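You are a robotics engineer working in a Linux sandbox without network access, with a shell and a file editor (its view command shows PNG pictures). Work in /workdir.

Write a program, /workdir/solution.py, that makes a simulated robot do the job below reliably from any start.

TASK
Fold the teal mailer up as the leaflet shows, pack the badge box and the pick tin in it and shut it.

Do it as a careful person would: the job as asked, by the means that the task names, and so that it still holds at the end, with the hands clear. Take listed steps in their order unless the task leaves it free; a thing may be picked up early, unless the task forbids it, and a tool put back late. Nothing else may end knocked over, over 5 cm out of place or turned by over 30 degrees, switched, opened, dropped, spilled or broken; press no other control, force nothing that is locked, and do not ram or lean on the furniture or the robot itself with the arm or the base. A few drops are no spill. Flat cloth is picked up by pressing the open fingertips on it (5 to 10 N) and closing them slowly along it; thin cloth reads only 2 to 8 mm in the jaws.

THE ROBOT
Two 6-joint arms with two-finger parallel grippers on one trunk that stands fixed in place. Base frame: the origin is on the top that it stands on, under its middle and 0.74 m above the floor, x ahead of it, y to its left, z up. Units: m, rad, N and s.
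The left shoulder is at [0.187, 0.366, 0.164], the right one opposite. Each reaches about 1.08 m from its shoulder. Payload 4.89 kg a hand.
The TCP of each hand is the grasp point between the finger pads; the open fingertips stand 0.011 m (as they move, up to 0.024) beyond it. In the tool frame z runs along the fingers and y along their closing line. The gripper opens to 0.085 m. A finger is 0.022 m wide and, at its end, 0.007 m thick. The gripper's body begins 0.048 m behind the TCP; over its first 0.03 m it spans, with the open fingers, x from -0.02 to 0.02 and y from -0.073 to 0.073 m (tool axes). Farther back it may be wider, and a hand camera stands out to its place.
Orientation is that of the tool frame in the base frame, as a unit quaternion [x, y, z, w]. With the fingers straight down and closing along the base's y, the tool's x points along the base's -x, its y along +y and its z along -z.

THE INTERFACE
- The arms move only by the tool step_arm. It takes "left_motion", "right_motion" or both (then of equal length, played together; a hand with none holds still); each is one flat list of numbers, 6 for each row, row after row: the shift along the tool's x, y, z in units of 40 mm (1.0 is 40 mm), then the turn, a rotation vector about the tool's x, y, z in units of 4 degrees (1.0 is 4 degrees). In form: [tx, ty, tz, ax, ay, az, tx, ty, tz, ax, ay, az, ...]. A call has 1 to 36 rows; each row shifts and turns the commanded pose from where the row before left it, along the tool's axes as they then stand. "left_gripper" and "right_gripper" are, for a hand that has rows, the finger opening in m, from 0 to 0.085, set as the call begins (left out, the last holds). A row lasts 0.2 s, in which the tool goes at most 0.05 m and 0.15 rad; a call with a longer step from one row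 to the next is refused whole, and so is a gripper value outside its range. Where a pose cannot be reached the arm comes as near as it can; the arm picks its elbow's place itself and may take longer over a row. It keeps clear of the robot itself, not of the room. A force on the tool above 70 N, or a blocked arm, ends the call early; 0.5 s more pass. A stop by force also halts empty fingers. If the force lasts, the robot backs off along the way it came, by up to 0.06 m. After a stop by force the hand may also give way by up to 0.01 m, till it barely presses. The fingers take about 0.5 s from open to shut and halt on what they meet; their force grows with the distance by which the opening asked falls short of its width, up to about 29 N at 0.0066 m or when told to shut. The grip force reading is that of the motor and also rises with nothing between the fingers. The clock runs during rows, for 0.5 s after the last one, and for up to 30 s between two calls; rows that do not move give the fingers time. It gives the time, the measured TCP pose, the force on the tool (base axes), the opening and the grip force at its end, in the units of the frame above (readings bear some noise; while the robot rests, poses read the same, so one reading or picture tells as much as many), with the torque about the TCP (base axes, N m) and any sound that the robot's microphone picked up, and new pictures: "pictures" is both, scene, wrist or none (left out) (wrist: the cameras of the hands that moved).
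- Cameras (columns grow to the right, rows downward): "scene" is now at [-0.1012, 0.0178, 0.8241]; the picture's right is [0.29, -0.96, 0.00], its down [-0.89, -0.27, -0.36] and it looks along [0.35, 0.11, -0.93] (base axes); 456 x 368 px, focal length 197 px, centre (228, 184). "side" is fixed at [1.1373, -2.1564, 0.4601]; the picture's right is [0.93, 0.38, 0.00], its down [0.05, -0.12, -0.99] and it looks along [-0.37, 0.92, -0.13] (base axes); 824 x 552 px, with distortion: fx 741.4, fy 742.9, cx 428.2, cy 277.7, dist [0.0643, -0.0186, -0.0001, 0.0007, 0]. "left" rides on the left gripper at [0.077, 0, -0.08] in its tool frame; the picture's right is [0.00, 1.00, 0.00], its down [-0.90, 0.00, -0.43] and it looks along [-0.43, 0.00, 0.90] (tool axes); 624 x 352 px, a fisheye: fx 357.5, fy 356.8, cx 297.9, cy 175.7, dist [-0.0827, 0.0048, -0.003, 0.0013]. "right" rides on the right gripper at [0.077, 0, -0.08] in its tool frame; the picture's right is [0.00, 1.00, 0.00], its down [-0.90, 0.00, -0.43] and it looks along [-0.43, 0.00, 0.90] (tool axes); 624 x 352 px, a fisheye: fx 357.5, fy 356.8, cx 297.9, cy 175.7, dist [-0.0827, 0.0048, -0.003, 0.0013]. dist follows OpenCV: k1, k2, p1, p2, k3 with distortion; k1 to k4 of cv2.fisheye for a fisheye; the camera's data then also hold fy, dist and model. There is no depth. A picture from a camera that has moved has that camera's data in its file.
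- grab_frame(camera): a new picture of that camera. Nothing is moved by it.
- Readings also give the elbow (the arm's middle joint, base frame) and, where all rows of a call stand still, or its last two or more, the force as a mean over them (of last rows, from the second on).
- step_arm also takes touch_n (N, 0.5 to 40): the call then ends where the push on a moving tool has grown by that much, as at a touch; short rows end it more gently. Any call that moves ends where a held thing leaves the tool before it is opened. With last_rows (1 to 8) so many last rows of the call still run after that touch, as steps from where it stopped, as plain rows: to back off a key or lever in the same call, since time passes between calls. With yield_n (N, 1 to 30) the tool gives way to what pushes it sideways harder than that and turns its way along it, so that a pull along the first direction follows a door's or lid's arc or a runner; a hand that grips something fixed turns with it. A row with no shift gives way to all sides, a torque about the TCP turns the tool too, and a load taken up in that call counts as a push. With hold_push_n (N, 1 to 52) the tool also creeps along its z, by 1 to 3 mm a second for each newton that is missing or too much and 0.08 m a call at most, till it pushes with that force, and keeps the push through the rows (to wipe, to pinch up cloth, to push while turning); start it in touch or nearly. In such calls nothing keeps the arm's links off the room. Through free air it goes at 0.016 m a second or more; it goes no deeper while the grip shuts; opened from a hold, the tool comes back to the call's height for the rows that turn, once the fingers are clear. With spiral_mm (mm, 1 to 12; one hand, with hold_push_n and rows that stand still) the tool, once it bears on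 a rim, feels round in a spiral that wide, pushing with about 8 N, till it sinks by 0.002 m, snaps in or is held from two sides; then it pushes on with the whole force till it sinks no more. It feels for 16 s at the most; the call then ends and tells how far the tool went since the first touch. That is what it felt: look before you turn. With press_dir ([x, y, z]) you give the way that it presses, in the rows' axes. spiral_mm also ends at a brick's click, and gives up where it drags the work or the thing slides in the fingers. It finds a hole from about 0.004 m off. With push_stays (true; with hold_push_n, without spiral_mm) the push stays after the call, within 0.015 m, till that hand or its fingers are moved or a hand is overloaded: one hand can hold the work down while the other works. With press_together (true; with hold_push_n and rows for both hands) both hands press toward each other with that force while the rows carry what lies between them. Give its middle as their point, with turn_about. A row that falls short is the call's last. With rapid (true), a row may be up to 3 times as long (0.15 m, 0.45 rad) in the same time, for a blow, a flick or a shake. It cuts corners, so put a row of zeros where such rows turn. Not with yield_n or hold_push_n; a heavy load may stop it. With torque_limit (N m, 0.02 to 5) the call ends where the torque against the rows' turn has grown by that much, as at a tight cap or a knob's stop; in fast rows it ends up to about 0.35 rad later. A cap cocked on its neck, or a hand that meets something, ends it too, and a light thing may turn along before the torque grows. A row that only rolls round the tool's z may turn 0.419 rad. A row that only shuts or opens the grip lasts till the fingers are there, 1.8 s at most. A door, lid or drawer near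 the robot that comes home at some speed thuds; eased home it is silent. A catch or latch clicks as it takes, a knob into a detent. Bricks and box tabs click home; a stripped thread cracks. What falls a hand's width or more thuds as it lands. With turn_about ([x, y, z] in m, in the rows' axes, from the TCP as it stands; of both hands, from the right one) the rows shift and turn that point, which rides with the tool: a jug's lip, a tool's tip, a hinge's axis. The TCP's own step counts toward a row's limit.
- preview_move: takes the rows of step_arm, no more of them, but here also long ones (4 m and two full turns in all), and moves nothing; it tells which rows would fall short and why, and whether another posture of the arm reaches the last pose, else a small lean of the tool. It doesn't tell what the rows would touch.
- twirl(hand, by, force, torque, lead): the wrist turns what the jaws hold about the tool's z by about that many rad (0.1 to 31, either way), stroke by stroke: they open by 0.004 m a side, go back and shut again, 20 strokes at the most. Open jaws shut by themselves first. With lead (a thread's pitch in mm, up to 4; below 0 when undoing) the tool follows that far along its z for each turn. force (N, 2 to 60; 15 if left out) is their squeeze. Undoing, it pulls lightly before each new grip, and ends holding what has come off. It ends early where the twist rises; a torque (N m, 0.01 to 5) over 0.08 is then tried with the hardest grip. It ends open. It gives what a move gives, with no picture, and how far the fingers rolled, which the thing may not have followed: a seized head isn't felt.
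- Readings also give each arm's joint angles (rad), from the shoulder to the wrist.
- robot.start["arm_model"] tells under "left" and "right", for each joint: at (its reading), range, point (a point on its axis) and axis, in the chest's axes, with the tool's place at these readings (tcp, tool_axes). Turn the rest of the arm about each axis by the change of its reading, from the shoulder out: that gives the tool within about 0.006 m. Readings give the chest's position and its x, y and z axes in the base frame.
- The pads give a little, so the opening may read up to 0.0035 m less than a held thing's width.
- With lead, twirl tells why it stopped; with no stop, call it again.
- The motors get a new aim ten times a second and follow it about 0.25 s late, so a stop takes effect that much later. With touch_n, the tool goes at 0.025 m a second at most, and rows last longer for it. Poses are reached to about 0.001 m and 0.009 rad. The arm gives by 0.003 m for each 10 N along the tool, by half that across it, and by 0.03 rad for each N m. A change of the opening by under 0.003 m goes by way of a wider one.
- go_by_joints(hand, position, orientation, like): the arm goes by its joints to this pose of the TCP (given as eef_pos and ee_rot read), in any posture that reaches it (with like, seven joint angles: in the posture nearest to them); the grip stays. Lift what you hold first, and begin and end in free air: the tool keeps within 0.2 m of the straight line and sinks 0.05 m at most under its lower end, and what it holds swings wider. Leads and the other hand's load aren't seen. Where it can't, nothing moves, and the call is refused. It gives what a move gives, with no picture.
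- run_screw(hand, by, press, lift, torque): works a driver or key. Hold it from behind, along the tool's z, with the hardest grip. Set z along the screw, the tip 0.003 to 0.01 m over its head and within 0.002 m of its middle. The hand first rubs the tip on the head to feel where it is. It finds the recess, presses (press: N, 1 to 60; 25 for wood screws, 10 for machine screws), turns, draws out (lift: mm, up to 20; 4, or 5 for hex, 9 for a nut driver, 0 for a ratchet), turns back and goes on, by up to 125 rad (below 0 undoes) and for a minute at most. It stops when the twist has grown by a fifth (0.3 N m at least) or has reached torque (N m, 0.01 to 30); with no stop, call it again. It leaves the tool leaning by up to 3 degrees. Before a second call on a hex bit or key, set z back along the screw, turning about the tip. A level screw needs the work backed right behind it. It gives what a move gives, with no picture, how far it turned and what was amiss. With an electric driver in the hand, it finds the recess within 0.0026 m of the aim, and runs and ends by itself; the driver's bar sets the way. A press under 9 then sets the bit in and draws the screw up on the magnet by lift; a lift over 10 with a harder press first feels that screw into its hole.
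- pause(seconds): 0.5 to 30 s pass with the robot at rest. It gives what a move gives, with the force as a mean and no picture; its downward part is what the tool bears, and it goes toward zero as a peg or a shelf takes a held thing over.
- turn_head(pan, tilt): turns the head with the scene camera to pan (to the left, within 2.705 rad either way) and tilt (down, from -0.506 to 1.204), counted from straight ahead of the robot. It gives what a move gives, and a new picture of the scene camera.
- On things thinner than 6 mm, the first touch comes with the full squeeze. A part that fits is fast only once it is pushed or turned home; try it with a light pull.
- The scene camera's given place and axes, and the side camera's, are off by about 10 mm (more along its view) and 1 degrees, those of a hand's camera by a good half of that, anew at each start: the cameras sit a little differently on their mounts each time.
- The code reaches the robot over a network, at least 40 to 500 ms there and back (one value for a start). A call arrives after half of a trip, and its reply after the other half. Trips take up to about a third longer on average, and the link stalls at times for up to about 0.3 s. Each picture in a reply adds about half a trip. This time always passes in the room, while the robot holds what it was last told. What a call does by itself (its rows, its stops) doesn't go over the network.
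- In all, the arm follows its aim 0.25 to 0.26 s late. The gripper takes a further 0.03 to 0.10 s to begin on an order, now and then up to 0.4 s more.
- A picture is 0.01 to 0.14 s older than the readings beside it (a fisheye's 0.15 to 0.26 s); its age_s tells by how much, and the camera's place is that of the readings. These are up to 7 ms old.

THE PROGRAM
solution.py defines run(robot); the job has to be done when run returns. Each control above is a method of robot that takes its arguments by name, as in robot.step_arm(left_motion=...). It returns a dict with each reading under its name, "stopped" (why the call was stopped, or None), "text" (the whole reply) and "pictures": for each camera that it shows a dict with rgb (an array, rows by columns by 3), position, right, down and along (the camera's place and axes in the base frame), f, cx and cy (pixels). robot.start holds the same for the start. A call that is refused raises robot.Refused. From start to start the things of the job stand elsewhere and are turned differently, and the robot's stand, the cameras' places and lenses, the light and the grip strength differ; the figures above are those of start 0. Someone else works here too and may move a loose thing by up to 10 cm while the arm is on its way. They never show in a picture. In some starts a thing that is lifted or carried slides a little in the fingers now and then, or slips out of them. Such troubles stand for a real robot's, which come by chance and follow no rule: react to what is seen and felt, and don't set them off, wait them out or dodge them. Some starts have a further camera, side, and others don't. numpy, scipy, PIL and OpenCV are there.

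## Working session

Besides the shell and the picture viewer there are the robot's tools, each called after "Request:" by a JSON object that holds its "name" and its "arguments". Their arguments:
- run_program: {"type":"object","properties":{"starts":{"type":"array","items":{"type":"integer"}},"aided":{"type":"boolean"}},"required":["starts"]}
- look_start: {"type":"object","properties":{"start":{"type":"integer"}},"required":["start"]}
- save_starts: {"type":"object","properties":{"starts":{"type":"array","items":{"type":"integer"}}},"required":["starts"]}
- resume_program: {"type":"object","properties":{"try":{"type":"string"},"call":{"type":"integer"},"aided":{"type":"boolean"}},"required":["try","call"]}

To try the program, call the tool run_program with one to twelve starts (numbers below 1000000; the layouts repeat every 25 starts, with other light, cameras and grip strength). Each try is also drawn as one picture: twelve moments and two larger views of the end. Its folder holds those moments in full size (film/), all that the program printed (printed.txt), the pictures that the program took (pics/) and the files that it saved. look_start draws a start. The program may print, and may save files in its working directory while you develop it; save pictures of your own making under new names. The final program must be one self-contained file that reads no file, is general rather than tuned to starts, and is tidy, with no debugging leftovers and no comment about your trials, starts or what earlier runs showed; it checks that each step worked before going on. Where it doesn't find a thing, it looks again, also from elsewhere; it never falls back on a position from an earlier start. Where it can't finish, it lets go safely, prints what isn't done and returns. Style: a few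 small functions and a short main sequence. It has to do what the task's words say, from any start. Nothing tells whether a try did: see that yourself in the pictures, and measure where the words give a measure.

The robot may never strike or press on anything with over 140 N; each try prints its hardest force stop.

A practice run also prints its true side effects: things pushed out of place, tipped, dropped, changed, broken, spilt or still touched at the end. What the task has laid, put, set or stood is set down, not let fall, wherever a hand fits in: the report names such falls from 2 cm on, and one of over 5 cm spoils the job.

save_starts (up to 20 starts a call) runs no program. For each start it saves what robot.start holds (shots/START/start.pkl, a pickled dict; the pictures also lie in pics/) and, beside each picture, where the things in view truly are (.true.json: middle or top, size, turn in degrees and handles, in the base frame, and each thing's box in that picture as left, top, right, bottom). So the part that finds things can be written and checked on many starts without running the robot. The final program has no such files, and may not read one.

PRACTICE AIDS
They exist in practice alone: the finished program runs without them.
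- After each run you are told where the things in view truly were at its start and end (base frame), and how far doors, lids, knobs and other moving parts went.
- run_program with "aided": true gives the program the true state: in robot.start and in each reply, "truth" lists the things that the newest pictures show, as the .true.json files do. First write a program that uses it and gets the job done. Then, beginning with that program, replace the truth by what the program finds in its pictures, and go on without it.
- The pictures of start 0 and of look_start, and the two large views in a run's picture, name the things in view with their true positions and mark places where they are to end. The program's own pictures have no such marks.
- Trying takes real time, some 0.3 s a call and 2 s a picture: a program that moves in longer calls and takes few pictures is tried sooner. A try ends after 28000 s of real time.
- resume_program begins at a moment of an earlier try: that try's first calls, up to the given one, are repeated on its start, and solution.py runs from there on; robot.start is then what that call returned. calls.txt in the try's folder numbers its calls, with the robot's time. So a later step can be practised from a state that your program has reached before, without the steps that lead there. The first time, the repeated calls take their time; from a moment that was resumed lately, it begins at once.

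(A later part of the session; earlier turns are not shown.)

Request:
{"name": "run_program", "arguments": {"starts": [4,2,1,0,20,11], "aided": true}}

```text
start 4: the program ran to its end; ended at 834 s after 423 calls; force stops 0; side effects: none; picture: runs/080_start4/film.png
truly, at the start (base frame, m): teal mailer middle [0.301, 0.001, 0.002], turned 112.0 degrees; badge box middle [0.221, -0.269, 0.009], turned -117.0 degrees; teal mailer inside top [0.297, 0.0, 0.003], turned 112.0 degrees; pick tin middle [0.378, 0.355, 0.008], turned -39.0 degrees; teal mailer left inner wall middle [0.369, -0.163, 0.002], turned to 0.0 degrees (shut 90.0, open 0.0); teal mailer left front ear middle [0.415, -0.063, 0.002], turned to -0.0 degrees (shut 90.0, open 0.0); teal mailer left wall top middle [0.357, -0.133, 0.002], turned to 0.0 degrees (shut 90.0, open 0.0); teal mailer left outer wall middle [0.344, -0.103, 0.002], turned to -0.0 degrees (shut 90.0, open 0.0); teal mailer left back ear middle [0.266, -0.124, 0.002], turned to 0.0 degrees (shut 90.0, open 0.0); teal mailer front wall middle [0.377, 0.033, 0.002], turned to 0.0 degrees (shut 90.0, open 0.0)
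truly, at the end (base frame, m): teal mailer middle [0.364, 0.108, 0.002], turned 56.0 degrees; badge box middle [0.221, -0.269, 0.009], turned -117.0 degrees; teal mailer inside top [0.36, 0.11, 0.003], turned 56.0 degrees; pick tin middle [0.378, 0.355, 0.008], turned -39.0 degrees; teal mailer tuck flap middle [0.312, 0.143, 0.187], turned to 12.4 degrees (shut 90.0, open 0.0); teal mailer right lid wing middle [0.365, 0.22, 0.111], turned to 0.3 degrees (shut 90.0, open 0.0); teal mailer left lid wing middle [0.26, 0.066, 0.111], turned to 0.2 degrees (shut 90.0, open 0.0); teal mailer right wall top middle [0.409, 0.175, 0.06], turned to 91.4 degrees (shut 90.0, open 0.0); teal mailer left wall top middle [0.318, 0.042, 0.06], turned to 91.5 degrees (shut 90.0, open 0.0); teal mailer left front ear middle [0.345, 0.024, 0.032], turned to 89.4 degrees (shut 90.0, open 0.0); teal mailer right front ear middle [0.435, 0.156, 0.032], turned to 89.4 degrees (shut 90.0, open 0.0); teal mailer lid middle [0.312, 0.143, 0.111], turned to 1.2 degrees (shut 90.0, open 0.0); teal mailer left outer wall middle [0.317, 0.039, 0.031], turned to 89.5 degrees (shut 90.0, open 0.0); teal mailer right outer wall middle [0.411, 0.177, 0.031], turned to 89.5 degrees (shut 90.0, open 0.0); teal mailer left inner wall middle [0.321, 0.045, 0.031], turned to 87.8 degrees (shut 90.0, open 0.0); teal mailer right inner wall middle [0.407, 0.171, 0.031], turned to 87.9 degrees (shut 90.0, open 0.0)
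truly, parts that move: teal mailer left inner wall turns from 90 (shut) to 0 (open) degrees: 0 at the start, 0 to 108.1 on the way, 87.8 at the end; teal mailer left front ear turns from 90 (shut) to 0 (open) degrees: -0 at the start, -19.3 to 165.8 on the way, 89.4 at the end; teal mailer left wall top turns from 90 (shut) to 0 (open) degrees: 0 at the start, 0 to 92.3 on the way, 91.5 at the end; teal mailer left outer wall turns from 90 (shut) to 0 (open) degrees: -0 at the start, -1 to 89.9 on the way, 89.5 at the end; teal mailer left back ear turns from 90 (shut) to 0 (open) degrees: 0 at the start, -28.3 to 161.1 on the way, 89.4 at the end; teal mailer front wall turns from 90 (shut) to 0 (open) degrees: 0 at the start, 0 to 143.2 on the way, 84.4 at the end; teal mailer back wall turns from 90 (shut) to 0 (open) degrees: -0 at the start, -0.2 to 148.6 on the way, 84.4 at the end; teal mailer left lid wing turns from 90 (shut) to 0 (open) degrees: 0 at the start, 0 to 0.5 on the way, 0.2 at the end
survey 10 (0.297 -0.003 112) err(-1.9 5.5 0.1) leaflet (-0.165 0.040 92) badge(0.226 -0.270 63) pick (0.384 0.357 141) pan (-170 170) (-170 170) | cal 8 err(-0.4 -0.5 0.1) (98 98 98 97 99 96 97 97)
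52 tuck r7 [the right hand stopped: stopped in row 2 (right hand): the force on the tool changed by as much as was asked; ] -> 97% (47) err(-1.4 -0.5 0.1) tuck=17
82 tuck r7 -> 97% (47) err(-1.0 -0.5 0.0) tuck=46
105 B r32 -> 95% (0) err(-1.1 -0.7 0.1) tuck15/12 B=86 tuck=15 eB+=-11 eB-=-11
136 F r26 -> 94% (92) err(-0.7 -0.3 0.2) eF+0/-6 eF-0/-7 F=82
169 eB- r23 [the arms did not get to their places] -> 95% (32) err(-0.7 -0.1 0.3) eF+0/-6 eF-0/-7 eB-=-13
174 eB- r23 [the arms did not get to their places] -> 95% (32) err(-0.5 -0.1 0.3) eF+0/-6 eF-0/-7 eB-=-13
179 slide l90 -> 96% () err(-0.3 -0.4 0.1) eF-0/-7 eF+0/-6 (0.369 0.091 63)
194 eB+ l23 MOVED? err(-0.3 -0.5 0.1) eF-0/-7 [the mailer has been moved] -> 95% (32) err(-0.7 -0.3 0.0) eF-0/-7 eF+0/-6 eB+=-12
208 eB+ l23 MOVED? err(-0.7 -0.3 0.1) eF-0/-7 [the mailer has been moved] -> 96% (31) err(-0.5 -0.3 0.1) eF-0/-7 eF+0/-6 eB+=-11
222 slide l112 -> 96% () err(-0.5 -0.2 -0.0) eF+0/-6 eF-0/-7 (0.359 0.108 56)
237 eB+ l24 -> 79% (23) err(-0.5 -1.3 -0.1) eF-0/-7 eF+0/-6 eB+=80
257 eB- r30 [the arms did not get to their places] -> 80% (32) err(-0.4 -0.9 -0.0) eF+0/-6 eF-0/-7 eB-=-13
262 eB- r30 -> 93% (23) err(-0.2 -0.1 0.3) eF+0/-6 eF-0/-7 eB-81/85 eB-=81
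283 eF+ l11 -> 93% (9) err(-0.6 -0.6 0.1) eF-0/-7 eF+86/89 eF+=86
304 eF- r40 -> 94% (8) err(-0.1 -0.8 0.1) eF-=84
325 wall+ l16 -> 93% (93 1) err(-0.8 -0.2 0.3) eF-84/87 F=81 B=83 L+
378 wall- r24 -> 94% (101 0) err(-0.7 0.5 -0.2) F=84 B=84 L-
423 ?

Traceback (most recent call last):
  File "<string>", line 119, in dev_run
  File "job.py", line 295, in run
  File "<string>", line 109, in advance
  File "job.py", line 278, in advance
  File "plan.py", line 58, in prospects
  File "plan.py", line 51, in leeway
TypeError: can't multiply sequence by non-int of type 'numpy.bool'

real 2336 sim 833 calls 423

start 2: the program ran to its end; ended at 726 s after 346 calls; force stops 0; side effects: none; picture: runs/080_start2/film.png
truly, at the start (base frame, m): teal mailer middle [0.337, 0.056, 0.002], turned 78.0 degrees; badge box middle [0.228, -0.35, 0.009], turned 106.0 degrees; teal mailer inside top [0.333, 0.056, 0.003], turned 78.0 degrees; pick tin middle [0.235, 0.315, 0.008], turned 58.0 degrees; teal mailer right inner wall middle [0.374, 0.23, 0.002], turned to 0.0 degrees (shut 90.0, open 0.0); teal mailer right front ear middle [0.437, 0.139, 0.002], turned to -0.0 degrees (shut 90.0, open 0.0); teal mailer right wall top middle [0.368, 0.198, 0.002], turned to 0.0 degrees (shut 90.0, open 0.0); teal mailer left front ear middle [0.394, -0.062, 0.002], turned to -0.0 degrees (shut 90.0, open 0.0); teal mailer right outer wall middle [0.361, 0.166, 0.002], turned to -0.0 degrees (shut 90.0, open 0.0); teal mailer front wall middle [0.417, 0.038, 0.002], turned to 0.0 degrees (shut 90.0, open 0.0); teal mailer right back ear middle [0.28, 0.173, 0.002], turned to 0.0 degrees (shut 90.0, open 0.0); teal mailer left wall top middle [0.307, -0.087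, 0.002], turned to 0.0 degrees (shut 90.0, open 0.0); teal mailer left inner wall middle [0.3, -0.119, 0.002], turned to 0.0 degrees (shut 90.0, open 0.0); teal mailer left outer wall middle [0.313, -0.055, 0.002], turned to -0.0 degrees (shut 90.0, open 0.0)
truly, at the end (base frame, m): teal mailer middle [0.365, 0.059, 0.002], turned 96.0 degrees; badge box middle [0.228, -0.35, 0.009], turned 106.0 degrees; teal mailer inside top [0.361, 0.058, 0.003], turned 96.0 degrees; pick tin middle [0.235, 0.315, 0.008], turned 58.0 degrees; teal mailer tuck flap middle [0.304, 0.053, 0.187], turned to 11.7 degrees (shut 90.0, open 0.0); teal mailer right lid wing middle [0.295, 0.146, 0.112], turned to 0.2 degrees (shut 90.0, open 0.0); teal mailer left lid wing middle [0.314, -0.04, 0.111], turned to 0.6 degrees (shut 90.0, open 0.0); teal mailer right wall top middle [0.357, 0.139, 0.06], turned to 93.0 degrees (shut 90.0, open 0.0); teal mailer left wall top middle [0.374, -0.021, 0.06], turned to 92.1 degrees (shut 90.0, open 0.0); teal mailer right front ear middle [0.388, 0.142, 0.031], turned to 89.4 degrees (shut 90.0, open 0.0); teal mailer left front ear middle [0.405, -0.018, 0.031], turned to 89.4 degrees (shut 90.0, open 0.0); teal mailer lid middle [0.304, 0.053, 0.111], turned to 1.0 degrees (shut 90.0, open 0.0); teal mailer right outer wall middle [0.356, 0.142, 0.031], turned to 89.5 degrees (shut 90.0, open 0.0); teal mailer right inner wall middle [0.357, 0.135, 0.031], turned to 86.3 degrees (shut 90.0, open 0.0); teal mailer left outer wall middle [0.374, -0.024, 0.031], turned to 89.5 degrees (shut 90.0, open 0.0); teal mailer left inner wall middle [0.373, -0.017, 0.031], turned to 87.2 degrees (shut 90.0, open 0.0)
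truly, parts that move: teal mailer right inner wall turns from 90 (shut) to 0 (open) degrees: 0 at the start, 0 to 107.8 on the way, 86.3 at the end; teal mailer right front ear turns from 90 (shut) to 0 (open) degrees: -0 at the start, -28.7 to 168 on the way, 89.4 at the end; teal mailer right wall top turns from 90 (shut) to 0 (open) degrees: 0 at the start, -0.1 to 94.8 on the way, 93 at the end; teal mailer left front ear turns from 90 (shut) to 0 (open) degrees: -0 at the start, -28.7 to 163.9 on the way, 89.4 at the end; teal mailer right outer wall turns from 90 (shut) to 0 (open) degrees: -0 at the start, -0.2 to 90.5 on the way, 89.5 at the end; teal mailer front wall turns from 90 (shut) to 0 (open) degrees: 0 at the start, 0 to 148.9 on the way, 86.1 at the end; teal mailer right back ear turns from 90 (shut) to 0 (open) degrees: 0 at the start, -27.4 to 153.9 on the way, 90 at the end; teal mailer left wall top turns from 90 (shut) to 0 (open) degrees: 0 at the start, -0.4 to 94.6 on the way, 92.1 at the end
survey 10 (0.326 0.048 78) err(-10.2 9.4 0.1) leaflet (-0.195 0.110 89) badge(0.233 -0.355 107) pick (0.238 0.297 48) pan (-170 170) (-170 170) | cal 8 err(0.1 0.6 0.0) (99 98 97 95 98 99 98 98)
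53 tuck l20 -> 97% (53) err(0.4 0.8 -0.3) tuck=45
87 B l46 -> 97% (0) err(0.9 0.9 0.1) B=86 tuck=13 eB+=-11 eB-=-11
116 F r41 -> 96% (91) err(0.6 1.9 0.1) F=85 eF+=-11 eF-=-11
151 eB+ l10 -> 84% (23) err(0.7 1.0 -0.0) eB+=79
172 eF+ l24 -> 96% (8) err(0.7 1.5 0.1) eF+86/89 eF+=86
193 eF- r42 -> 95% (6) err(1.0 1.7 0.0) eF-82/86 eF-=82
212 slide l86 -> 95% () err(0.9 1.4 -0.2) eF-81/86 (0.359 0.058 96)
228 eB- r24 -> 91% (20) err(1.0 1.5 -0.0) eF-80/76 eB-81/84 eB-=81
248 wall+ l16 -> 93% (95 2) err(1.4 2.1 0.3) eF-80/76 eB-78/81 F=85 B=84 L+
300 wall- r40 -> 95% (99 0) err(1.1 2.1 0.2) F=84 B=85 L-
346 ?

Traceback (most recent call last):
  File "<string>", line 119, in dev_run
  File "job.py", line 295, in run
  File "<string>", line 109, in advance
  File "job.py", line 278, in advance
  File "plan.py", line 58, in prospects
  File "plan.py", line 51, in leeway
TypeError: can't multiply sequence by non-int of type 'numpy.bool'

real 2106 sim 725 calls 346

start 1: the program ran to its end; ended at 859 s after 435 calls; force stops 0; side effects: none; picture: runs/080_start1/film.png
truly, at the start (base frame, m): teal mailer middle [0.214, 0.048, 0.002], turned 105.0 degrees; badge box middle [0.108, -0.251, 0.009], turned 53.0 degrees; teal mailer inside top [0.21, 0.047, 0.003], turned 105.0 degrees; pick tin middle [0.208, 0.393, 0.008], turned -4.0 degrees; teal mailer left front ear middle [0.319, -0.029, 0.002], turned to -0.0 degrees (shut 90.0, open 0.0); teal mailer front wall middle [0.292, 0.07, 0.002], turned to 0.0 degrees (shut 90.0, open 0.0); teal mailer left inner wall middle [0.261, -0.123, 0.002], turned to 0.0 degrees (shut 90.0, open 0.0); teal mailer left wall top middle [0.253, -0.092, 0.002], turned to 0.0 degrees (shut 90.0, open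 0.0); teal mailer left outer wall middle [0.244, -0.061, 0.002], turned to -0.0 degrees (shut 90.0, open 0.0); teal mailer right front ear middle [0.264, 0.169, 0.002], turned to -0.0 degrees (shut 90.0, open 0.0)
truly, at the end (base frame, m): teal mailer middle [0.281, 0.097, 0.002], turned 87.0 degrees; badge box middle [0.108, -0.251, 0.009], turned 53.0 degrees; teal mailer inside top [0.277, 0.098, 0.003], turned 87.0 degrees; pick tin middle [0.208, 0.393, 0.008], turned -4.0 degrees; teal mailer tuck flap middle [0.219, 0.1, 0.187], turned to 11.2 degrees (shut 90.0, open 0.0); teal mailer left lid wing middle [0.216, 0.007, 0.111], turned to 0.6 degrees (shut 90.0, open 0.0); teal mailer right lid wing middle [0.224, 0.194, 0.111], turned to 0.3 degrees (shut 90.0, open 0.0); teal mailer left wall top middle [0.278, 0.017, 0.06], turned to 93.9 degrees (shut 90.0, open 0.0); teal mailer right wall top middle [0.285, 0.178, 0.06], turned to 91.9 degrees (shut 90.0, open 0.0); teal mailer left front ear middle [0.31, 0.016, 0.032], turned to 89.4 degrees (shut 90.0, open 0.0); teal mailer right front ear middle [0.317, 0.176, 0.032], turned to 89.4 degrees (shut 90.0, open 0.0); teal mailer lid middle [0.22, 0.1, 0.111], turned to 0.5 degrees (shut 90.0, open 0.0); teal mailer left outer wall middle [0.278, 0.014, 0.031], turned to 89.5 degrees (shut 90.0, open 0.0); teal mailer right outer wall middle [0.285, 0.181, 0.031], turned to 89.5 degrees (shut 90.0, open 0.0); teal mailer left inner wall middle [0.278, 0.021, 0.031], turned to 85.4 degrees (shut 90.0, open 0.0); teal mailer right inner wall middle [0.285, 0.174, 0.031], turned to 87.4 degrees (shut 90.0, open 0.0)
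truly, parts that move: teal mailer left front ear turns from 90 (shut) to 0 (open) degrees: -0 at the start, -27.8 to 164.2 on the way, 89.4 at the end; teal mailer front wall turns from 90 (shut) to 0 (open) degrees: 0 at the start, 0 to 148.7 on the way, 85 at the end; teal mailer left inner wall turns from 90 (shut) to 0 (open) degrees: 0 at the start, 0 to 111 on the way, 85.4 at the end; teal mailer left wall top turns from 90 (shut) to 0 (open) degrees: 0 at the start, -0.2 to 94.3 on the way, 93.9 at the end; teal mailer left outer wall turns from 90 (shut) to 0 (open) degrees: -0 at the start, -0.2 to 91.2 on the way, 89.5 at the end; teal mailer right front ear turns from 90 (shut) to 0 (open) degrees: -0 at the start, -27.8 to 163.8 on the way, 89.4 at the end; teal mailer left back ear turns from 90 (shut) to 0 (open) degrees: 0 at the start, -27.9 to 154.7 on the way, 89.4 at the end; teal mailer back wall turns from 90 (shut) to 0 (open) degrees: -0 at the start, -0.2 to 148.5 on the way, 85 at the end
survey 10 (0.216 0.053 105) err(3.7 -3.9 -0.7) leaflet (-0.230 0.230 88) badge(0.105 -0.248 52) pick (0.215 0.400 -180) pan (-170 170) (-170 170) | cal 8 err(0.1 -0.6 -0.0) (98 99 98 97 98 95 99 98)
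55 slide r59 -> 97% () err(0.2 -1.0 0.1) (0.244 0.076 57)
76 tuck l20 -> 98% (57) err(0.2 -0.6 -0.0) tuck=44
110 B l25 -> 98% (0) err(0.1 -0.8 -0.1) tuck14/11 B=86 tuck=14 eB+=-11 eB-=-11
142 F r41 -> 97% (94) err(0.5 0.2 0.1) F=85 eF+=-11 eF-=-11
176 eB+ l22 -> 96% (22) err(-0.1 0.5 -0.1) eB+=72
196 eB+ l40 -> 95% (23) err(0.0 0.2 0.1) eB+=81
217 eF+ l17 -> 94% (9) err(0.5 0.2 0.1) eF+81/85 eF+=81
238 eF- r42 -> 94% (7) err(0.6 0.5 0.3) eF-82/86 eF-=82
260 slide l71 -> 94% () err(0.3 -0.5 0.2) eF-82/86 (0.261 0.119 106)
275 eB- r27 -> 91% (22) err(0.2 -0.6 0.0) eF-81/75 eB-78/81 eB-=78
295 wall- r16 -> 93% (97 1) err(0.3 0.4 -0.1) F=81 B=83 L-
349 slide l114 -> 95% () err(-0.4 0.5 -0.1) (0.280 0.099 87)
367 eF+ l19 -> 94% (5) err(-0.3 0.5 -0.4) eF+=91
388 wall+ l28 -> 95% (101 0) err(0.1 -0.2 -0.1) F=84 B=85 L+
435 ?

Traceback (most recent call last):
  File "<string>", line 119, in dev_run
  File "job.py", line 295, in run
  File "<string>", line 109, in advance
  File "job.py", line 278, in advance
  File "plan.py", line 58, in prospects
  File "plan.py", line 51, in leeway
TypeError: can't multiply sequence by non-int of type 'numpy.bool'

real 2427 sim 859 calls 435

start 0: the program ran to its end; ended at 912 s after 429 calls; force stops 1, the hardest at 70 N; side effects: none; picture: runs/080_start0/film.png
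truly, at the start (base frame, m): teal mailer middle [0.263, 0.006, 0.002], turned 72.0 degrees; badge box middle [0.111, -0.276, 0.009], turned 151.0 degrees; teal mailer inside top [0.259, 0.007, 0.003], turned 72.0 degrees; pick tin middle [0.192, 0.385, 0.008], turned -56.0 degrees; teal mailer left front ear middle [0.307, -0.117, 0.002], turned to -0.0 degrees (shut 90.0, open 0.0); teal mailer front wall middle [0.34, -0.019, 0.002], turned to -0.0 degrees (shut 90.0, open 0.0); teal mailer right front ear middle [0.371, 0.079, 0.002], turned to -0.0 degrees (shut 90.0, open 0.0); teal mailer left outer wall middle [0.227, -0.101, 0.002], turned to -0.0 degrees (shut 90.0, open 0.0); teal mailer left wall top middle [0.217, -0.132, 0.002], turned to 0.0 degrees (shut 90.0, open 0.0); teal mailer left inner wall middle [0.207, -0.163, 0.002], turned to 0.0 degrees (shut 90.0, open 0.0)
truly, at the end (base frame, m): teal mailer middle [0.257, 0.062, 0.002], turned 85.0 degrees; badge box middle [0.111, -0.276, 0.009], turned 151.0 degrees; teal mailer inside top [0.253, 0.063, 0.003], turned 85.0 degrees; pick tin middle [0.192, 0.385, 0.008], turned -56.0 degrees; teal mailer tuck flap middle [0.195, 0.068, 0.187], turned to 11.0 degrees (shut 90.0, open 0.0); teal mailer left lid wing middle [0.19, -0.025, 0.112], turned to 5.5 degrees (shut 90.0, open 0.0); teal mailer right lid wing middle [0.205, 0.161, 0.112], turned to 0.3 degrees (shut 90.0, open 0.0); teal mailer right wall top middle [0.264, 0.142, 0.061], turned to 91.0 degrees (shut 90.0, open 0.0); teal mailer left wall top middle [0.25, -0.018, 0.06], turned to 93.1 degrees (shut 90.0, open 0.0); teal mailer right front ear middle [0.296, 0.139, 0.032], turned to 89.4 degrees (shut 90.0, open 0.0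); teal mailer left front ear middle [0.282, -0.02, 0.032], turned to 89.4 degrees (shut 90.0, open 0.0); teal mailer lid middle [0.196, 0.068, 0.111], turned to 0.7 degrees (shut 90.0, open 0.0); teal mailer right outer wall middle [0.265, 0.145, 0.031], turned to 89.5 degrees (shut 90.0, open 0.0); teal mailer right inner wall middle [0.264, 0.138, 0.031], turned to 88.3 degrees (shut 90.0, open 0.0); teal mailer left outer wall middle [0.25, -0.021, 0.031], turned to 89.5 degrees (shut 90.0, open 0.0); teal mailer left inner wall middle [0.25, -0.014, 0.031], turned to 86.2 degrees (shut 90.0, open 0.0)
truly, parts that move: teal mailer left front ear turns from 90 (shut) to 0 (open) degrees: -0 at the start, -27.9 to 160.9 on the way, 89.4 at the end; teal mailer front wall turns from 90 (shut) to 0 (open) degrees: -0 at the start, -0 to 148.7 on the way, 85.1 at the end; teal mailer right front ear turns from 90 (shut) to 0 (open) degrees: -0 at the start, -27.9 to 163.7 on the way, 89.4 at the end; teal mailer left outer wall turns from 90 (shut) to 0 (open) degrees: -0 at the start, -0.2 to 90.6 on the way, 89.5 at the end; teal mailer left wall top turns from 90 (shut) to 0 (open) degrees: 0 at the start, -1.3 to 94.3 on the way, 93.1 at the end; teal mailer left inner wall turns from 90 (shut) to 0 (open) degrees: 0 at the start, 0 to 109.6 on the way, 86.2 at the end; teal mailer right wall top turns from 90 (shut) to 0 (open) degrees: 0 at the start, -0.2 to 94.1 on the way, 91 at the end; teal mailer right outer wall turns from 90 (shut) to 0 (open) degrees: -0 at the start, -0.2 to 89.9 on the way, 89.5 at the end
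survey 10 (0.260 0.005 71) err(-1.8 1.9 -0.4) leaflet (-0.225 0.070 85) badge(0.106 -0.277 151) pick (0.193 0.387 124) pan (-170 170) (-170 170) | cal 8 err(-0.8 -0.3 -0.2) (98 98 98 97 98 98 98 98)
54 slide l44 -> 97% () err(-0.8 -0.8 -0.1) (0.257 0.056 58)
72 tuck l29 -> 99% (61) err(-0.8 -0.3 0.0) tuck=48
102 B l26 -> 98% (0) err(-0.7 -0.3 -0.2) B=86 tuck=14 eB+=-11 eB-=-11
133 F r41 -> 96% (93) err(0.1 0.4 -0.2) F=85 eF+=-11 eF-=-11
172 eB+ l32 -> 95% (23) err(-0.2 -0.4 -0.2) eB+=79
191 eF+ l17 -> 95% (9) err(-0.3 0.1 -0.1) eF+=84
212 eF- r45 -> 95% (8) err(0.2 -0.4 0.1) eF-=81
232 slide l88 -> 95% () err(-0.0 0.4 0.1) eF-81/84 (0.261 0.059 115)
249 eB- r29 [the right hand stopped: stopped in row 13 (left hand): the force on the tool passed its limit at 70 N (the rea] -> 93% (17) err(-0.2 0.9 0.3) w-0/5 eF-80/84 eB-=30
270 eB- r38 -> 91% (21) err(0.1 0.5 -0.1) w-0/5 eB-=78
290 wall- r16 -> 93% (98 1) err(-0.1 1.5 -0.2) w-0/5 F=81 B=84 L-
342 slide l113 MOVED? err(-0.1 1.5 -0.1) w-0/5 [the mailer has been moved] -> 95% () err(-0.0 0.6 0.0) w-0/5 eF+79/82 (0.264 0.077 121)
357 slide l112 MOVED? err(-0.0 0.6 0.0) w-0/5 eF+79/82 [the mailer has been moved] -> 94% () err(-0.5 0.9 -0.0) w-0/5 eF+78/82 (0.263 0.076 121)
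368 slide l104 -> 95% () err(-0.5 0.9 -0.2) w-0/5 (0.255 0.061 84)
383 wall+ l22 -> 96% (103 0) err(0.0 0.8 0.1) w-0/6 F=84 B=85 L+
429 ?

Traceback (most recent call last):
  File "<string>", line 119, in dev_run
  File "job.py", line 295, in run
  File "<string>", line 109, in advance
  File "job.py", line 278, in advance
  File "plan.py", line 58, in prospects
  File "plan.py", line 51, in leeway
TypeError: can't multiply sequence by non-int of type 'numpy.bool'

real 2397 sim 912 calls 429

start 20: the program ran to its end; ended at 800 s after 373 calls; force stops 0; side effects: none; picture: runs/080_start20/film.png
truly, at the start (base frame, m): teal mailer middle [0.369, -0.093, 0.002], turned 24.0 degrees; badge box middle [0.153, -0.244, 0.009], turned -86.0 degrees; teal mailer inside top [0.368, -0.089, 0.003], turned 24.0 degrees; pick tin middle [0.486, 0.129, 0.008], turned 45.0 degrees; teal mailer right inner wall middle [0.531, -0.019, 0.002], turned to 0.0 degrees (shut 90.0, open 0.0); teal mailer right wall top middle [0.502, -0.032, 0.002], turned to 0.0 degrees (shut 90.0, open 0.0); teal mailer right outer wall middle [0.472, -0.046, 0.002], turned to -0.0 degrees (shut 90.0, open 0.0); teal mailer front wall middle [0.403, -0.167, 0.002], turned to 0.0 degrees (shut 90.0, open 0.0); teal mailer right back ear middle [0.43, 0.023, 0.002], turned to 0.0 degrees (shut 90.0, open 0.0); teal mailer right front ear middle [0.496, -0.124, 0.002], turned to -0.0 degrees (shut 90.0, open 0.0); teal mailer right lid wing middle [0.387, 0.094, 0.002], turned to 0.0 degrees (shut 90.0, open 0.0); teal mailer left front ear middle [0.309, -0.209, 0.002], turned to -0.0 degrees (shut 90.0, open 0.0); teal mailer back wall middle [0.335, -0.018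, 0.002], turned to -0.0 degrees (shut 90.0, open 0.0); teal mailer left outer wall middle [0.266, -0.14, 0.002], turned to -0.0 degrees (shut 90.0, open 0.0); teal mailer lid middle [0.302, 0.055, 0.002], turned to -0.0 degrees (shut 90.0, open 0.0); teal mailer left wall top middle [0.237, -0.153, 0.002], turned to 0.0 degrees (shut 90.0, open 0.0)
truly, at the end (base frame, m): teal mailer middle [0.433, -0.046, 0.002], turned -31.0 degrees; badge box middle [0.146, -0.244, 0.009], turned -77.0 degrees; teal mailer inside top [0.435, -0.043, 0.003], turned -31.0 degrees; pick tin middle [0.486, 0.129, 0.008], turned 45.0 degrees; teal mailer tuck flap middle [0.467, 0.011, 0.187], turned to 10.8 degrees (shut 90.0, open 0.0); teal mailer right lid wing middle [0.546, -0.039, 0.111], turned to 0.3 degrees (shut 90.0, open 0.0); teal mailer left lid wing middle [0.385, 0.057, 0.111], turned to 0.1 degrees (shut 90.0, open 0.0); teal mailer right wall top middle [0.502, -0.087, 0.061], turned to 87.5 degrees (shut 90.0, open 0.0); teal mailer lid middle [0.465, 0.009, 0.111], turned to 0.9 degrees (shut 90.0, open 0.0); teal mailer right front ear middle [0.486, -0.114, 0.031], turned to 89.4 degrees (shut 90.0, open 0.0); teal mailer left front ear middle [0.347, -0.031, 0.031], turned to 87.2 degrees (shut 90.0, open 0.0); teal mailer front wall middle [0.405, -0.092, 0.031], turned to 86.9 degrees (shut 90.0, open 0.0); teal mailer left inner wall middle [0.283, 0.043, 0.018], turned to 2.9 degrees (shut 90.0, open 0.0); teal mailer right outer wall middle [0.504, -0.089, 0.031], turned to 89.5 degrees (shut 90.0, open 0.0); teal mailer right inner wall middle [0.498, -0.085, 0.032], turned to 91.8 degrees (shut 90.0, open 0.0); teal mailer left wall top middle [0.308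, 0.028, 0.003], turned to 24.2 degrees (shut 90.0, open 0.0)
truly, parts that move: teal mailer right inner wall turns from 90 (shut) to 0 (open) degrees: 0 at the start, 0 to 113.7 on the way, 91.8 at the end; teal mailer right wall top turns from 90 (shut) to 0 (open) degrees: 0 at the start, -1.1 to 87.8 on the way, 87.5 at the end; teal mailer right outer wall turns from 90 (shut) to 0 (open) degrees: -0 at the start, -0.2 to 90.6 on the way, 89.5 at the end; teal mailer front wall turns from 90 (shut) to 0 (open) degrees: 0 at the start, 0 to 148.9 on the way, 86.9 at the end; teal mailer right back ear turns from 90 (shut) to 0 (open) degrees: 0 at the start, -29.7 to 146.7 on the way, 89.4 at the end; teal mailer right front ear turns from 90 (shut) to 0 (open) degrees: -0 at the start, -28.1 to 172 on the way, 89.4 at the end; teal mailer right lid wing turns from 90 (shut) to 0 (open) degrees: 0 at the start, 0 to 0.4 on the way, 0.3 at the end; teal mailer left front ear turns from 90 (shut) to 0 (open) degrees: -0 at the start, -28.1 to 166 on the way, 87.2 at the end
survey 10 (0.380 -0.091 25) err(10.2 -2.8 0.3) leaflet (0.188 0.255 55) badge(0.164 -0.242 94) pick (0.496 0.129 45) pan (-1 170) (-170 170) | cal 8 err(-0.5 -1.2 0.2) (98 98 97 94 98 96 98 98)
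55 tuck r3 -> 99% (64) err(-1.1 -1.1 0.2) tuck=45
90 slide r65 -> 97% () err(-0.5 -1.1 -0.0) (0.336 -0.102 8)
108 B l39 -> 96% (1) err(-0.3 -1.4 -0.3) B=86 tuck=13 eB+=-11 eB-=-11
138 F r20 -> 88% (47) err(0.4 -0.7 0.0) F=86 eF+=-11 eF-=-11
176 eB+ r18 [the arms did not get to their places] -> 94% (24) err(-0.7 -0.1 -0.1) eB+=-13
181 eB+ r19 [the arms did not get to their places] -> 94% (23) err(-0.6 -0.3 -0.1) eB+=-13
186 slide l36 -> 92% () err(0.2 -0.7 -0.1) (0.435 -0.058 -26)
203 eB+ r31 -> 91% (21) err(0.4 -1.5 -0.2) eB+=76
223 eB- r13 -> 80% (21) err(1.5 -1.1 0.0) eB-=81
246 eF+ r54 -> 88% (17) err(0.4 -1.3 0.1) eF+88/91 eF+=88
268 eF- l16 -> 87% (5) err(0.6 -1.3 -0.1) eF-91/87 eF+87/91 eB-77/81 eF-=91
295 wall+ r16 -> 91% (51 4) err(1.0 0.0 0.1) eF-90/87 eB-77/81 F=85 B=82 L+
349 ? r3 [the right hand slid off the card]

Traceback (most recent call last):
  File "<string>", line 119, in dev_run
  File "job.py", line 295, in run
  File "<string>", line 109, in advance
  File "job.py", line 285, in advance
  File "job.py", line 272, in work
  File "job.py", line 111, in look
  File "<string>", line 66, in measure
  File "job.py", line 123, in measure
  File "job.py", line 123, in <genexpr>
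  File "eyes.py", line 195, in fitted
  File "moves.py", line 337, in unsure
TypeError: can't multiply sequence by non-int of type 'numpy.bool'

real 2153 sim 799 calls 373

start 11: the program ran to its end; ended at 945 s after 294 calls; force stops 0; side effects: none; picture: runs/080_start11/film.png
truly, at the start (base frame, m): teal mailer middle [0.058, -0.15, 0.002], turned -83.0 degrees; badge box middle [0.173, 0.27, 0.009], turned -43.0 degrees; teal mailer inside top [0.062, -0.15, 0.003], turned -83.0 degrees; pick tin middle [0.253, -0.602, 0.008], turned -99.0 degrees; leaflet middle [0.55, -0.146, 0.133], turned -96.0 degrees; teal mailer tuck flap middle [0.296, -0.122, 0.002], turned to -0.0 degrees (shut 90.0, open 0.0); teal mailer lid middle [0.219, -0.131, 0.002], turned to -0.0 degrees (shut 90.0, open 0.0); teal mailer left lid wing middle [0.209, -0.038, 0.002], turned to 0.0 degrees (shut 90.0, open 0.0); teal mailer right lid wing middle [0.231, -0.224, 0.002], turned to 0.0 degrees (shut 90.0, open 0.0); teal mailer back wall middle [0.14, -0.141, 0.002], turned to -0.0 degrees (shut 90.0, open 0.0); teal mailer left back ear middle [0.126, -0.039, 0.002], turned to 0.0 degrees (shut 90.0, open 0.0); blue dish towel middle [0.586, 0.285, 0.019]; teal mailer right back ear middle [0.151, -0.243, 0.002], turned to 0.0 degrees (shut 90.0, open 0.0)
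truly, at the end (base frame, m): teal mailer middle [0.216, -0.166, 0.002], turned 152.0 degrees; badge box middle [0.173, 0.27, 0.009], turned -43.0 degrees; teal mailer inside top [0.214, -0.169, 0.003], turned 152.0 degrees; pick tin middle [0.253, -0.602, 0.008], turned -99.0 degrees; leaflet middle [0.55, -0.146, 0.133], turned -96.0 degrees; teal mailer left lid wing middle [0.261, -0.28, 0.109], turned to 0.6 degrees (shut 90.0, open 0.0); teal mailer tuck flap middle [0.172, -0.246, 0.183], turned to 12.9 degrees (shut 90.0, open 0.0); teal mailer left inner wall middle [0.373, -0.25, 0.003], turned to 1.0 degrees (shut 90.0, open 0.0); teal mailer left front ear middle [0.303, -0.178, 0.031], turned to 83.8 degrees (shut 90.0, open 0.0); teal mailer left wall top middle [0.344, -0.235, 0.002], turned to 1.0 degrees (shut 90.0, open 0.0); teal mailer left back ear middle [0.272, -0.238, 0.034], turned to 81.1 degrees (shut 90.0, open 0.0); teal mailer left outer wall middle [0.315, -0.219, 0.002], turned to 0.1 degrees (shut 90.0, open 0.0); teal mailer front wall middle [0.242, -0.118, 0.031], turned to 87.7 degrees (shut 90.0, open 0.0); teal mailer lid middle [0.178, -0.235, 0.108], turned to 0.4 degrees (shut 90.0, open 0.0); teal mailer right front ear middle [0.154, -0.066, 0.029], turned to -10.8 degrees (shut 90.0, open 0.0); teal mailer back wall middle [0.188, -0.218, 0.03], turned to 75.8 degrees (shut 90.0, open 0.0)
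truly, parts that move: teal mailer tuck flap turns from 90 (shut) to 0 (open) degrees: -0 at the start, -0 to 100.2 on the way, 12.9 at the end; teal mailer lid turns from 90 (shut) to 0 (open) degrees: -0 at the start, -0 to 5 on the way, 0.4 at the end; teal mailer left lid wing turns from 90 (shut) to 0 (open) degrees: 0 at the start, 0 to 0.7 on the way, 0.6 at the end; teal mailer right lid wing turns from 90 (shut) to 0 (open) degrees: 0 at the start, 0 to 0.7 on the way, 0.6 at the end; teal mailer back wall turns from 90 (shut) to 0 (open) degrees: -0 at the start, -0.1 to 148.5 on the way, 75.8 at the end; teal mailer left back ear turns from 90 (shut) to 0 (open) degrees: 0 at the start, -27.9 to 154 on the way, 81.1 at the end; teal mailer right back ear turns from 90 (shut) to 0 (open) degrees: 0 at the start, -27.9 to 0.2 on the way, -11.1 at the end; teal mailer left outer wall turns from 90 (shut) to 0 (open) degrees: -0 at the start, -0.8 to 0.5 on the way, 0.1 at the end
survey 12 (0.066 -0.156 -83) err(6.6 6.9 -0.0) leaflet (0.555 -0.147 -98) badge(0.176 0.271 135) pick (0.259 -0.597 82) pan (-170 170) (-170 170) | cal 8 err(-0.2 -0.7 -0.2) (97 97 88 98 99 99 96 98)
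61 slide r24 -> 97% () err(1.0 -0.2 -0.2) (0.171 -0.154 -145)
79 tuck r24 -> 97% (64) err(0.8 -0.3 -0.1) tuck=49
112 B r53 -> 95% (1) err(1.1 -0.3 -0.2) B=83 tuck=15 eB+=-11 eB-=-11
142 F l21 -> 94% (92) err(0.7 1.1 -0.0) F=85 eF+=-11 eF-=-11
174 eB- l26 -> 80% (21) err(1.4 -0.4 0.0) eB-=79
195 eF- l22 -> 93% (10) err(1.7 -0.1 0.1) eF-=85
217 slide r48 -> 92% () err(0.7 1.1 -0.3) (0.215 -0.166 151)
233 slide l86 [the arms did not get to their places] -> 92% () err(1.8 0.4 -0.1) eF-80/84 (0.214 -0.165 151)
239 slide l85 [the arms did not get to their places] -> 92% () err(1.5 0.1 -0.2) eF-79/84 (0.215 -0.165 151)
244 slide l85 [the arms did not get to their places] -> 91% () err(1.7 0.1 -0.2) eF-79/84 (0.214 -0.165 151)
249 slide l85 [the arms did not get to their places] -> 92% () err(1.6 0.3 -0.1) eF-79/84 (0.214 -0.165 151)
254 slide l85 [the arms did not get to their places] -> 92% () err(1.7 0.4 -0.2) eF-79/84 (0.214 -0.165 151)
259 slide l85 [the arms did not get to their places] -> 91% () err(1.8 0.3 -0.2) eF-79/84 (0.214 -0.165 151)
264 slide l85 [the arms did not get to their places] -> 92% () err(1.8 -0.1 -0.2) eF-79/84 (0.214 -0.165 151)
269 slide l85 [the arms did not get to their places] -> 90% () err(1.9 0.4 -0.1) eF-79/84 (0.214 -0.165 151)
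274 slide l85 [the arms did not get to their places] -> 93% () err(1.9 0.6 -0.1) eF-79/84 (0.214 -0.165 151)
279 slide l85 [the arms did not get to their places] -> 92% () err(1.5 0.1 -0.2) eF-79/84 (0.215 -0.165 151)
284 slide l85 [the arms did not get to their places] -> 92% () err(1.9 0.3 -0.1) eF-79/84 (0.214 -0.165 151)
289 slide l85 [the arms did not get to their places] -> 93% () err(1.8 0.7 -0.1) eF-79/84 (0.214 -0.165 152)
Not done: back ear+, front ear+ and what follows.
[the step 'slide' does not succeed]
real 3300 sim 944 calls 294
```

```bash
cd /workdir; cut -c1-520 tmp/mock1.txt | sed 's/STUCK the arms did not get to their places/NOWAY/g; s/SLIDE/S/g'; cat tmp/st.py
```

```text
9 OK slides 4 robot 859 cpu 36 | (0.165 -0.057 65) l29 S(0.188 -0.075 123), r33 tuck, r9 back, r15 front, l5 eF+, r8 eF-, l80 S(0.169 0.009 130), r23 eB-, l77 S(0.165 -0.051 49), l31 eB+, l7 wall+, l67 S(0.201 0.011 103), r25 wall-, badge:l pack, [route 6s] pick :r(0.180 0.230 127) pack, pick :r pack, l24 wing+, r57 wing-, r49 bend, r31 shut,
19 FAIL no hand can bring the pick tin to the box pending ['pack'] slides 2 robot 590 cpu 59 | (0.465 -0.003 73) r65 S(0.453 -0.022 6)<34s>, l30 tuck, l41 back, r13 front, r6 eB-, r14 eB+, r30 eF+, l27 eF-, l58 S(0.449 0.021 86), l10 wall+, r40 wall-, [route 7s] badge:l pack,
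3 OK slides 4 robot 884 cpu 124 | (0.221 0.157 71) l25 tuck, l30 back, r28 front, l52 S(0.178 0.188 27), l26 @perform [NOWAY] eB+<81s>, l13 eF+, l58 S(0.190 0.113 85), r36 eF-, l55 S(0.173 0.065 124), r14 eB-, r7 wall-, l63 S(0.192 -0.015 74), l29 wall+, badge:l pack, [route 6s] pick :r(0.230 0.280 146) pack, pick :r pack, l63 wing+, r32 wing-, r34 bend, r31 shut,
5 OK slides 4 robot 820 cpu 417 | (0.269 0.132 125) l56 S(0.211 0.173 103)<17s>, l14 tuck, l33 @watch @watch back<127s>, l41 @watch @watch front<114s>, r25 eB-, r34 @watch @watch eF-<120s>, l38 S(0.239 0.071 96)<20s>, l18 eF+, l88 S(0.212 0.010 52), l31 eB+, l16 wall+, l77 S(0.229 0.022 97), r19 wall-, badge:l pack, pick :r pack, l50 wing+, r65 wing-, r51 bend, r31 shut,
6 OK slides 1 robot 747 cpu 16 | (0.266 0.124 79) l23 tuck, l18 back, r28 front, l5 eF+, r8 eF-, l88 S(0.301 0.135 67), l19 eB+, r20 eB-, l16 wall+, r20 wall-, badge:l pack, pick :r(0.070 0.220 146) pack, pick :r pack, l27 wing+, r25 wing-, r29 bend, r4 shut,
7 OK slides 3 robot 818 cpu 28 | (0.260 -0.001 97) r65 S(0.219 0.073 53), l11 tuck, l21 back, r41 front, l16 eB+, l18 eF+, r40 eF-, l74 S(0.216 0.056 121), r24 eB-, r10 wall-, l75 S(0.232 0.057 79), l25 wall+, badge:l pack, pick :r(-0.010 0.230 121) pack, pick :r pack, l30 wing+, r32 wing-, r51 bend, r31 shut,
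8 OK slides 2 robot 728 cpu 56 | (0.282 0.072 101) r61 [route 5s] S(0.298 0.068 67)<33s>, l30 tuck, l29 back, r41 front, l23 eB+, l21 eF+, r42 eF-, l116 S(0.352 0.101 93)<15s>, r25 eB-, l16 wall+, r40 wall-, badge:l pack, pick :r pack, l56 wing+, r75 wing-, r51 bend, r31 shut,
10 FAIL there is no place for the mailer where the arms can work on it pending ['tuck'] slides 0 robot 47 cpu 4 | (0.193 -0.048 66)
11 OK slides 4 robot 787 cpu 192 | (0.058 -0.150 -83) r24 S(0.177 -0.148 -143)<30s>, r31 tuck, r25 back, l23 @watch @watch front<135s>, l25 eB-, l22 eF-, r48 S(0.257 -0.062 -132), r16 eF+, l65 S(0.327 0.050 -86), r18 eB+, r16 wall+, r101 S(0.345 0.066 -129), l25 wall-, badge:r pack, pick :r pack, r60 wing+, l43 wing-, l27 bend, l31 shut,
12 OK slides 4 robot 902 cpu 34 | (0.234 -0.022 96) r65 S(0.209 0.111 64), l29 tuck, l23 back, r28 front, l5 eF+, r8 eF-, l62 S(0.202 0.093 117), r19 eB-, l56 S(0.207 -0.004 54), l23 eB+, l16 wall+, l84 S(0.223 -0.002 100), r23 wall-, badge:l(0.020 -0.240 24) pack, badge:l pack, pick :r(0.130 0.250 179) pack, pick :r pack, l37 wing+, r56 wing-, r51 bend, r31 shut,
13 OK slides 3 robot 758 cpu 29 | (0.240 -0.003 72) l44 S(0.236 0.005 48), l27 tuck, l17 back, r41 front, l38 eB+, l18 eF+, r29 eF-, l103 S(0.236 0.005 120), r21 eB-, r16 wall-, l107 S(0.236 -0.007 85), l13 wall+, badge:l pack, pick :r pack, l60 wing+, r56 wing-, r51 bend, r31 shut,
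14 OK slides 1 robot 717 cpu 19 | (0.295 -0.065 111) r16 tuck, r22 back, r27 front, r22 eB-, l46 eF+, r21 eF-, l116 S(0.292 -0.118 109), l7 eB+, l11 wall+, r38 wall-, badge:l pack, pick :r pack, l38 wing+, r26 wing-, r51 bend, r31 shut,
15 OK slides 3 robot 824 cpu 42 | (0.203 -0.005 89) r65 S(0.227 0.066 55)<16s>, l23 tuck, l13 back, r41 front, l4 eB+, l20 eF+, r21 eF-, l80 S(0.213 0.031 124), r25 eB-, r16 wall-, l76 S(0.226 0.038 80), l21 wall+, badge:l(0.130 -0.250 52) pack, badge:l pack, pick :r pack, l42 wing+, r35 wing-, r51 bend, r31 shut,
16 OK slides 2 robot 759 cpu 34 | (0.255 -0.002 92) r65 S(0.228 0.071 55)<16s>, l17 tuck, l21 back, r41 front, l10 eB+, l18 eF+, r40 eF-, l93 S(0.276 0.137 76), r12 eB-, l16 wall+, r23 wall-, badge:l pack, pick :l(0.010 0.260 52) pack, pick :r pack, l2 wing+, r43 wing-, r36 bend, r17 shut,
17 OK slides 5 robot 904 cpu 42 | (0.173 -0.079 118) l24 S(0.204 -0.104 116), r35 tuck, r22 back, r28 front, l5 eF+, r8 eF-, l26 S(0.171 -0.153 172), l23 eB-, r27 S(0.055 -0.194 -172), r24 eB+, r21 S(0.211 -0.089 110), r16 wall-, l50 S(0.214 -0.065 82), l27 wall+, badge:l(0.010 -0.150 132) pack, badge:r pack, pick :r(0.180 0.150 19) pack, pick :l pack, l39 wing+, r30 wing-, r51 bend, r31 shut,
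18 OK slides 3 robot 802 cpu 250 | (0.111 -0.192 -118) l22 S(0.172 -0.149 -147)<24s>, r54 tuck, l24 @watch @watch back<113s>, l27 front, l25 eB-, l20 eF-, r47 S(0.234 -0.157 167), r10 eF+, l87 @perform [NOWAY] S(0.307 -0.169 116)<101s>, l14 eB+, r16 wall-, l40 wall+, badge:r pack, pick :r(0.340 -0.640 176) pack, pick :r pack, l51 wing+, r26 wing-, r52 bend, r26 shut,
20 OK slides 2 robot 763 cpu 52 | (0.369 -0.093 24) r65 S(0.397 -0.113 30)<30s>, r14 tuck, l29 back, r17 front, r12 @perform [NOWAY] eB+, l7 eF+, r21 eF-, l36 S(0.441 -0.061 -25), r17 eB-, r16 wall+, r8 wall-, badge:l pack, pick :l pack, r57 wing+, l51 wing-, r35 bend, r9 shut,
21 OK slides 1 robot 695 cpu 22 | (0.263 0.097 81) l28 tuck, l32 back, r28 front, l5 eF+, r8 eF-, l96 S(0.311 0.160 66), l21 eB+, r30 eB-, l16 wall+, r37 wall-, badge:l pack, pick :r pack, l30 wing+, r52 wing-, r26 bend, l29 shut,
22 OK slides 3 robot 759 cpu 47 | (0.242 0.042 91) r65 S(0.293 0.096 65)<19s>, l23 tuck, l37 back, r39 front, l13 eB+, l20 eF+, r42 eF-, l88 S(0.268 0.079 108), r16 eB-, r16 wall-, l115 S(0.300 0.060 92), l20 wall+, badge:l pack, pick :r pack, l55 wing+, r75 wing-, r51 bend, r31 shut,
23 OK slides 3 robot 784 cpu 44 | (0.240 0.068 68) l34 S(0.230 0.068 53)<19s>, l10 tuck, l22 back, r41 front, l17 eB+, l18 eF+, r40 eF-, l81 S(0.221 0.048 121), r25 eB-, r16 wall-, l73 S(0.225 0.057 79), l23 wall+, badge:l pack, pick :r(0.240 0.260 79) pack, pick :r pack, l25 wing+, r26 wing-, r51 bend, r31 shut,
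24 FAIL there is no place for the mailer where the arms can work on it pending ['back ear+', 'back ear-', 'front ear+'] slides 1 robot 272 cpu 187 | (0.194 0.071 125) l57 S(0.146 0.145 82), l36 tuck, l28 @watch @watch back<142s>, l23 front, r4 eF-,
import sys; N=sys.argv[1:]; sys.argv=sys.argv[:1]; exec(open('/workdir/mock.py').read())
for n in N:
    s,goals=pickle.load(open(f'tmp/stuck{n}.pkl','rb')); print(n,'laden',s.laden,ff(s.shape.frame),len(s.things))
    far=s.drawn_up('left')+5
    for h in HANDS:
        for tag,(pose,gap) in [('now',(s.aim[h],s.gap[h]))]+[('goal',goals[h])] if h in goals else [('now',(s.aim[h],s.gap[h]))]:
            q=s.arms[h].joints(*pose)[None]; L=capsules(s.arms[h],q,gap)
            print(' ',h,tag,pose[0],np.degrees(q[0]).round(),gap,'room',s.room(h,q,gap,far),'free',freedom(s.arms[h],q,L),'things',fv([1000*clear_of(L[0,i:i+1],LINK_RADII[i:i+1],s.things) for i in range(2,13)]))
```

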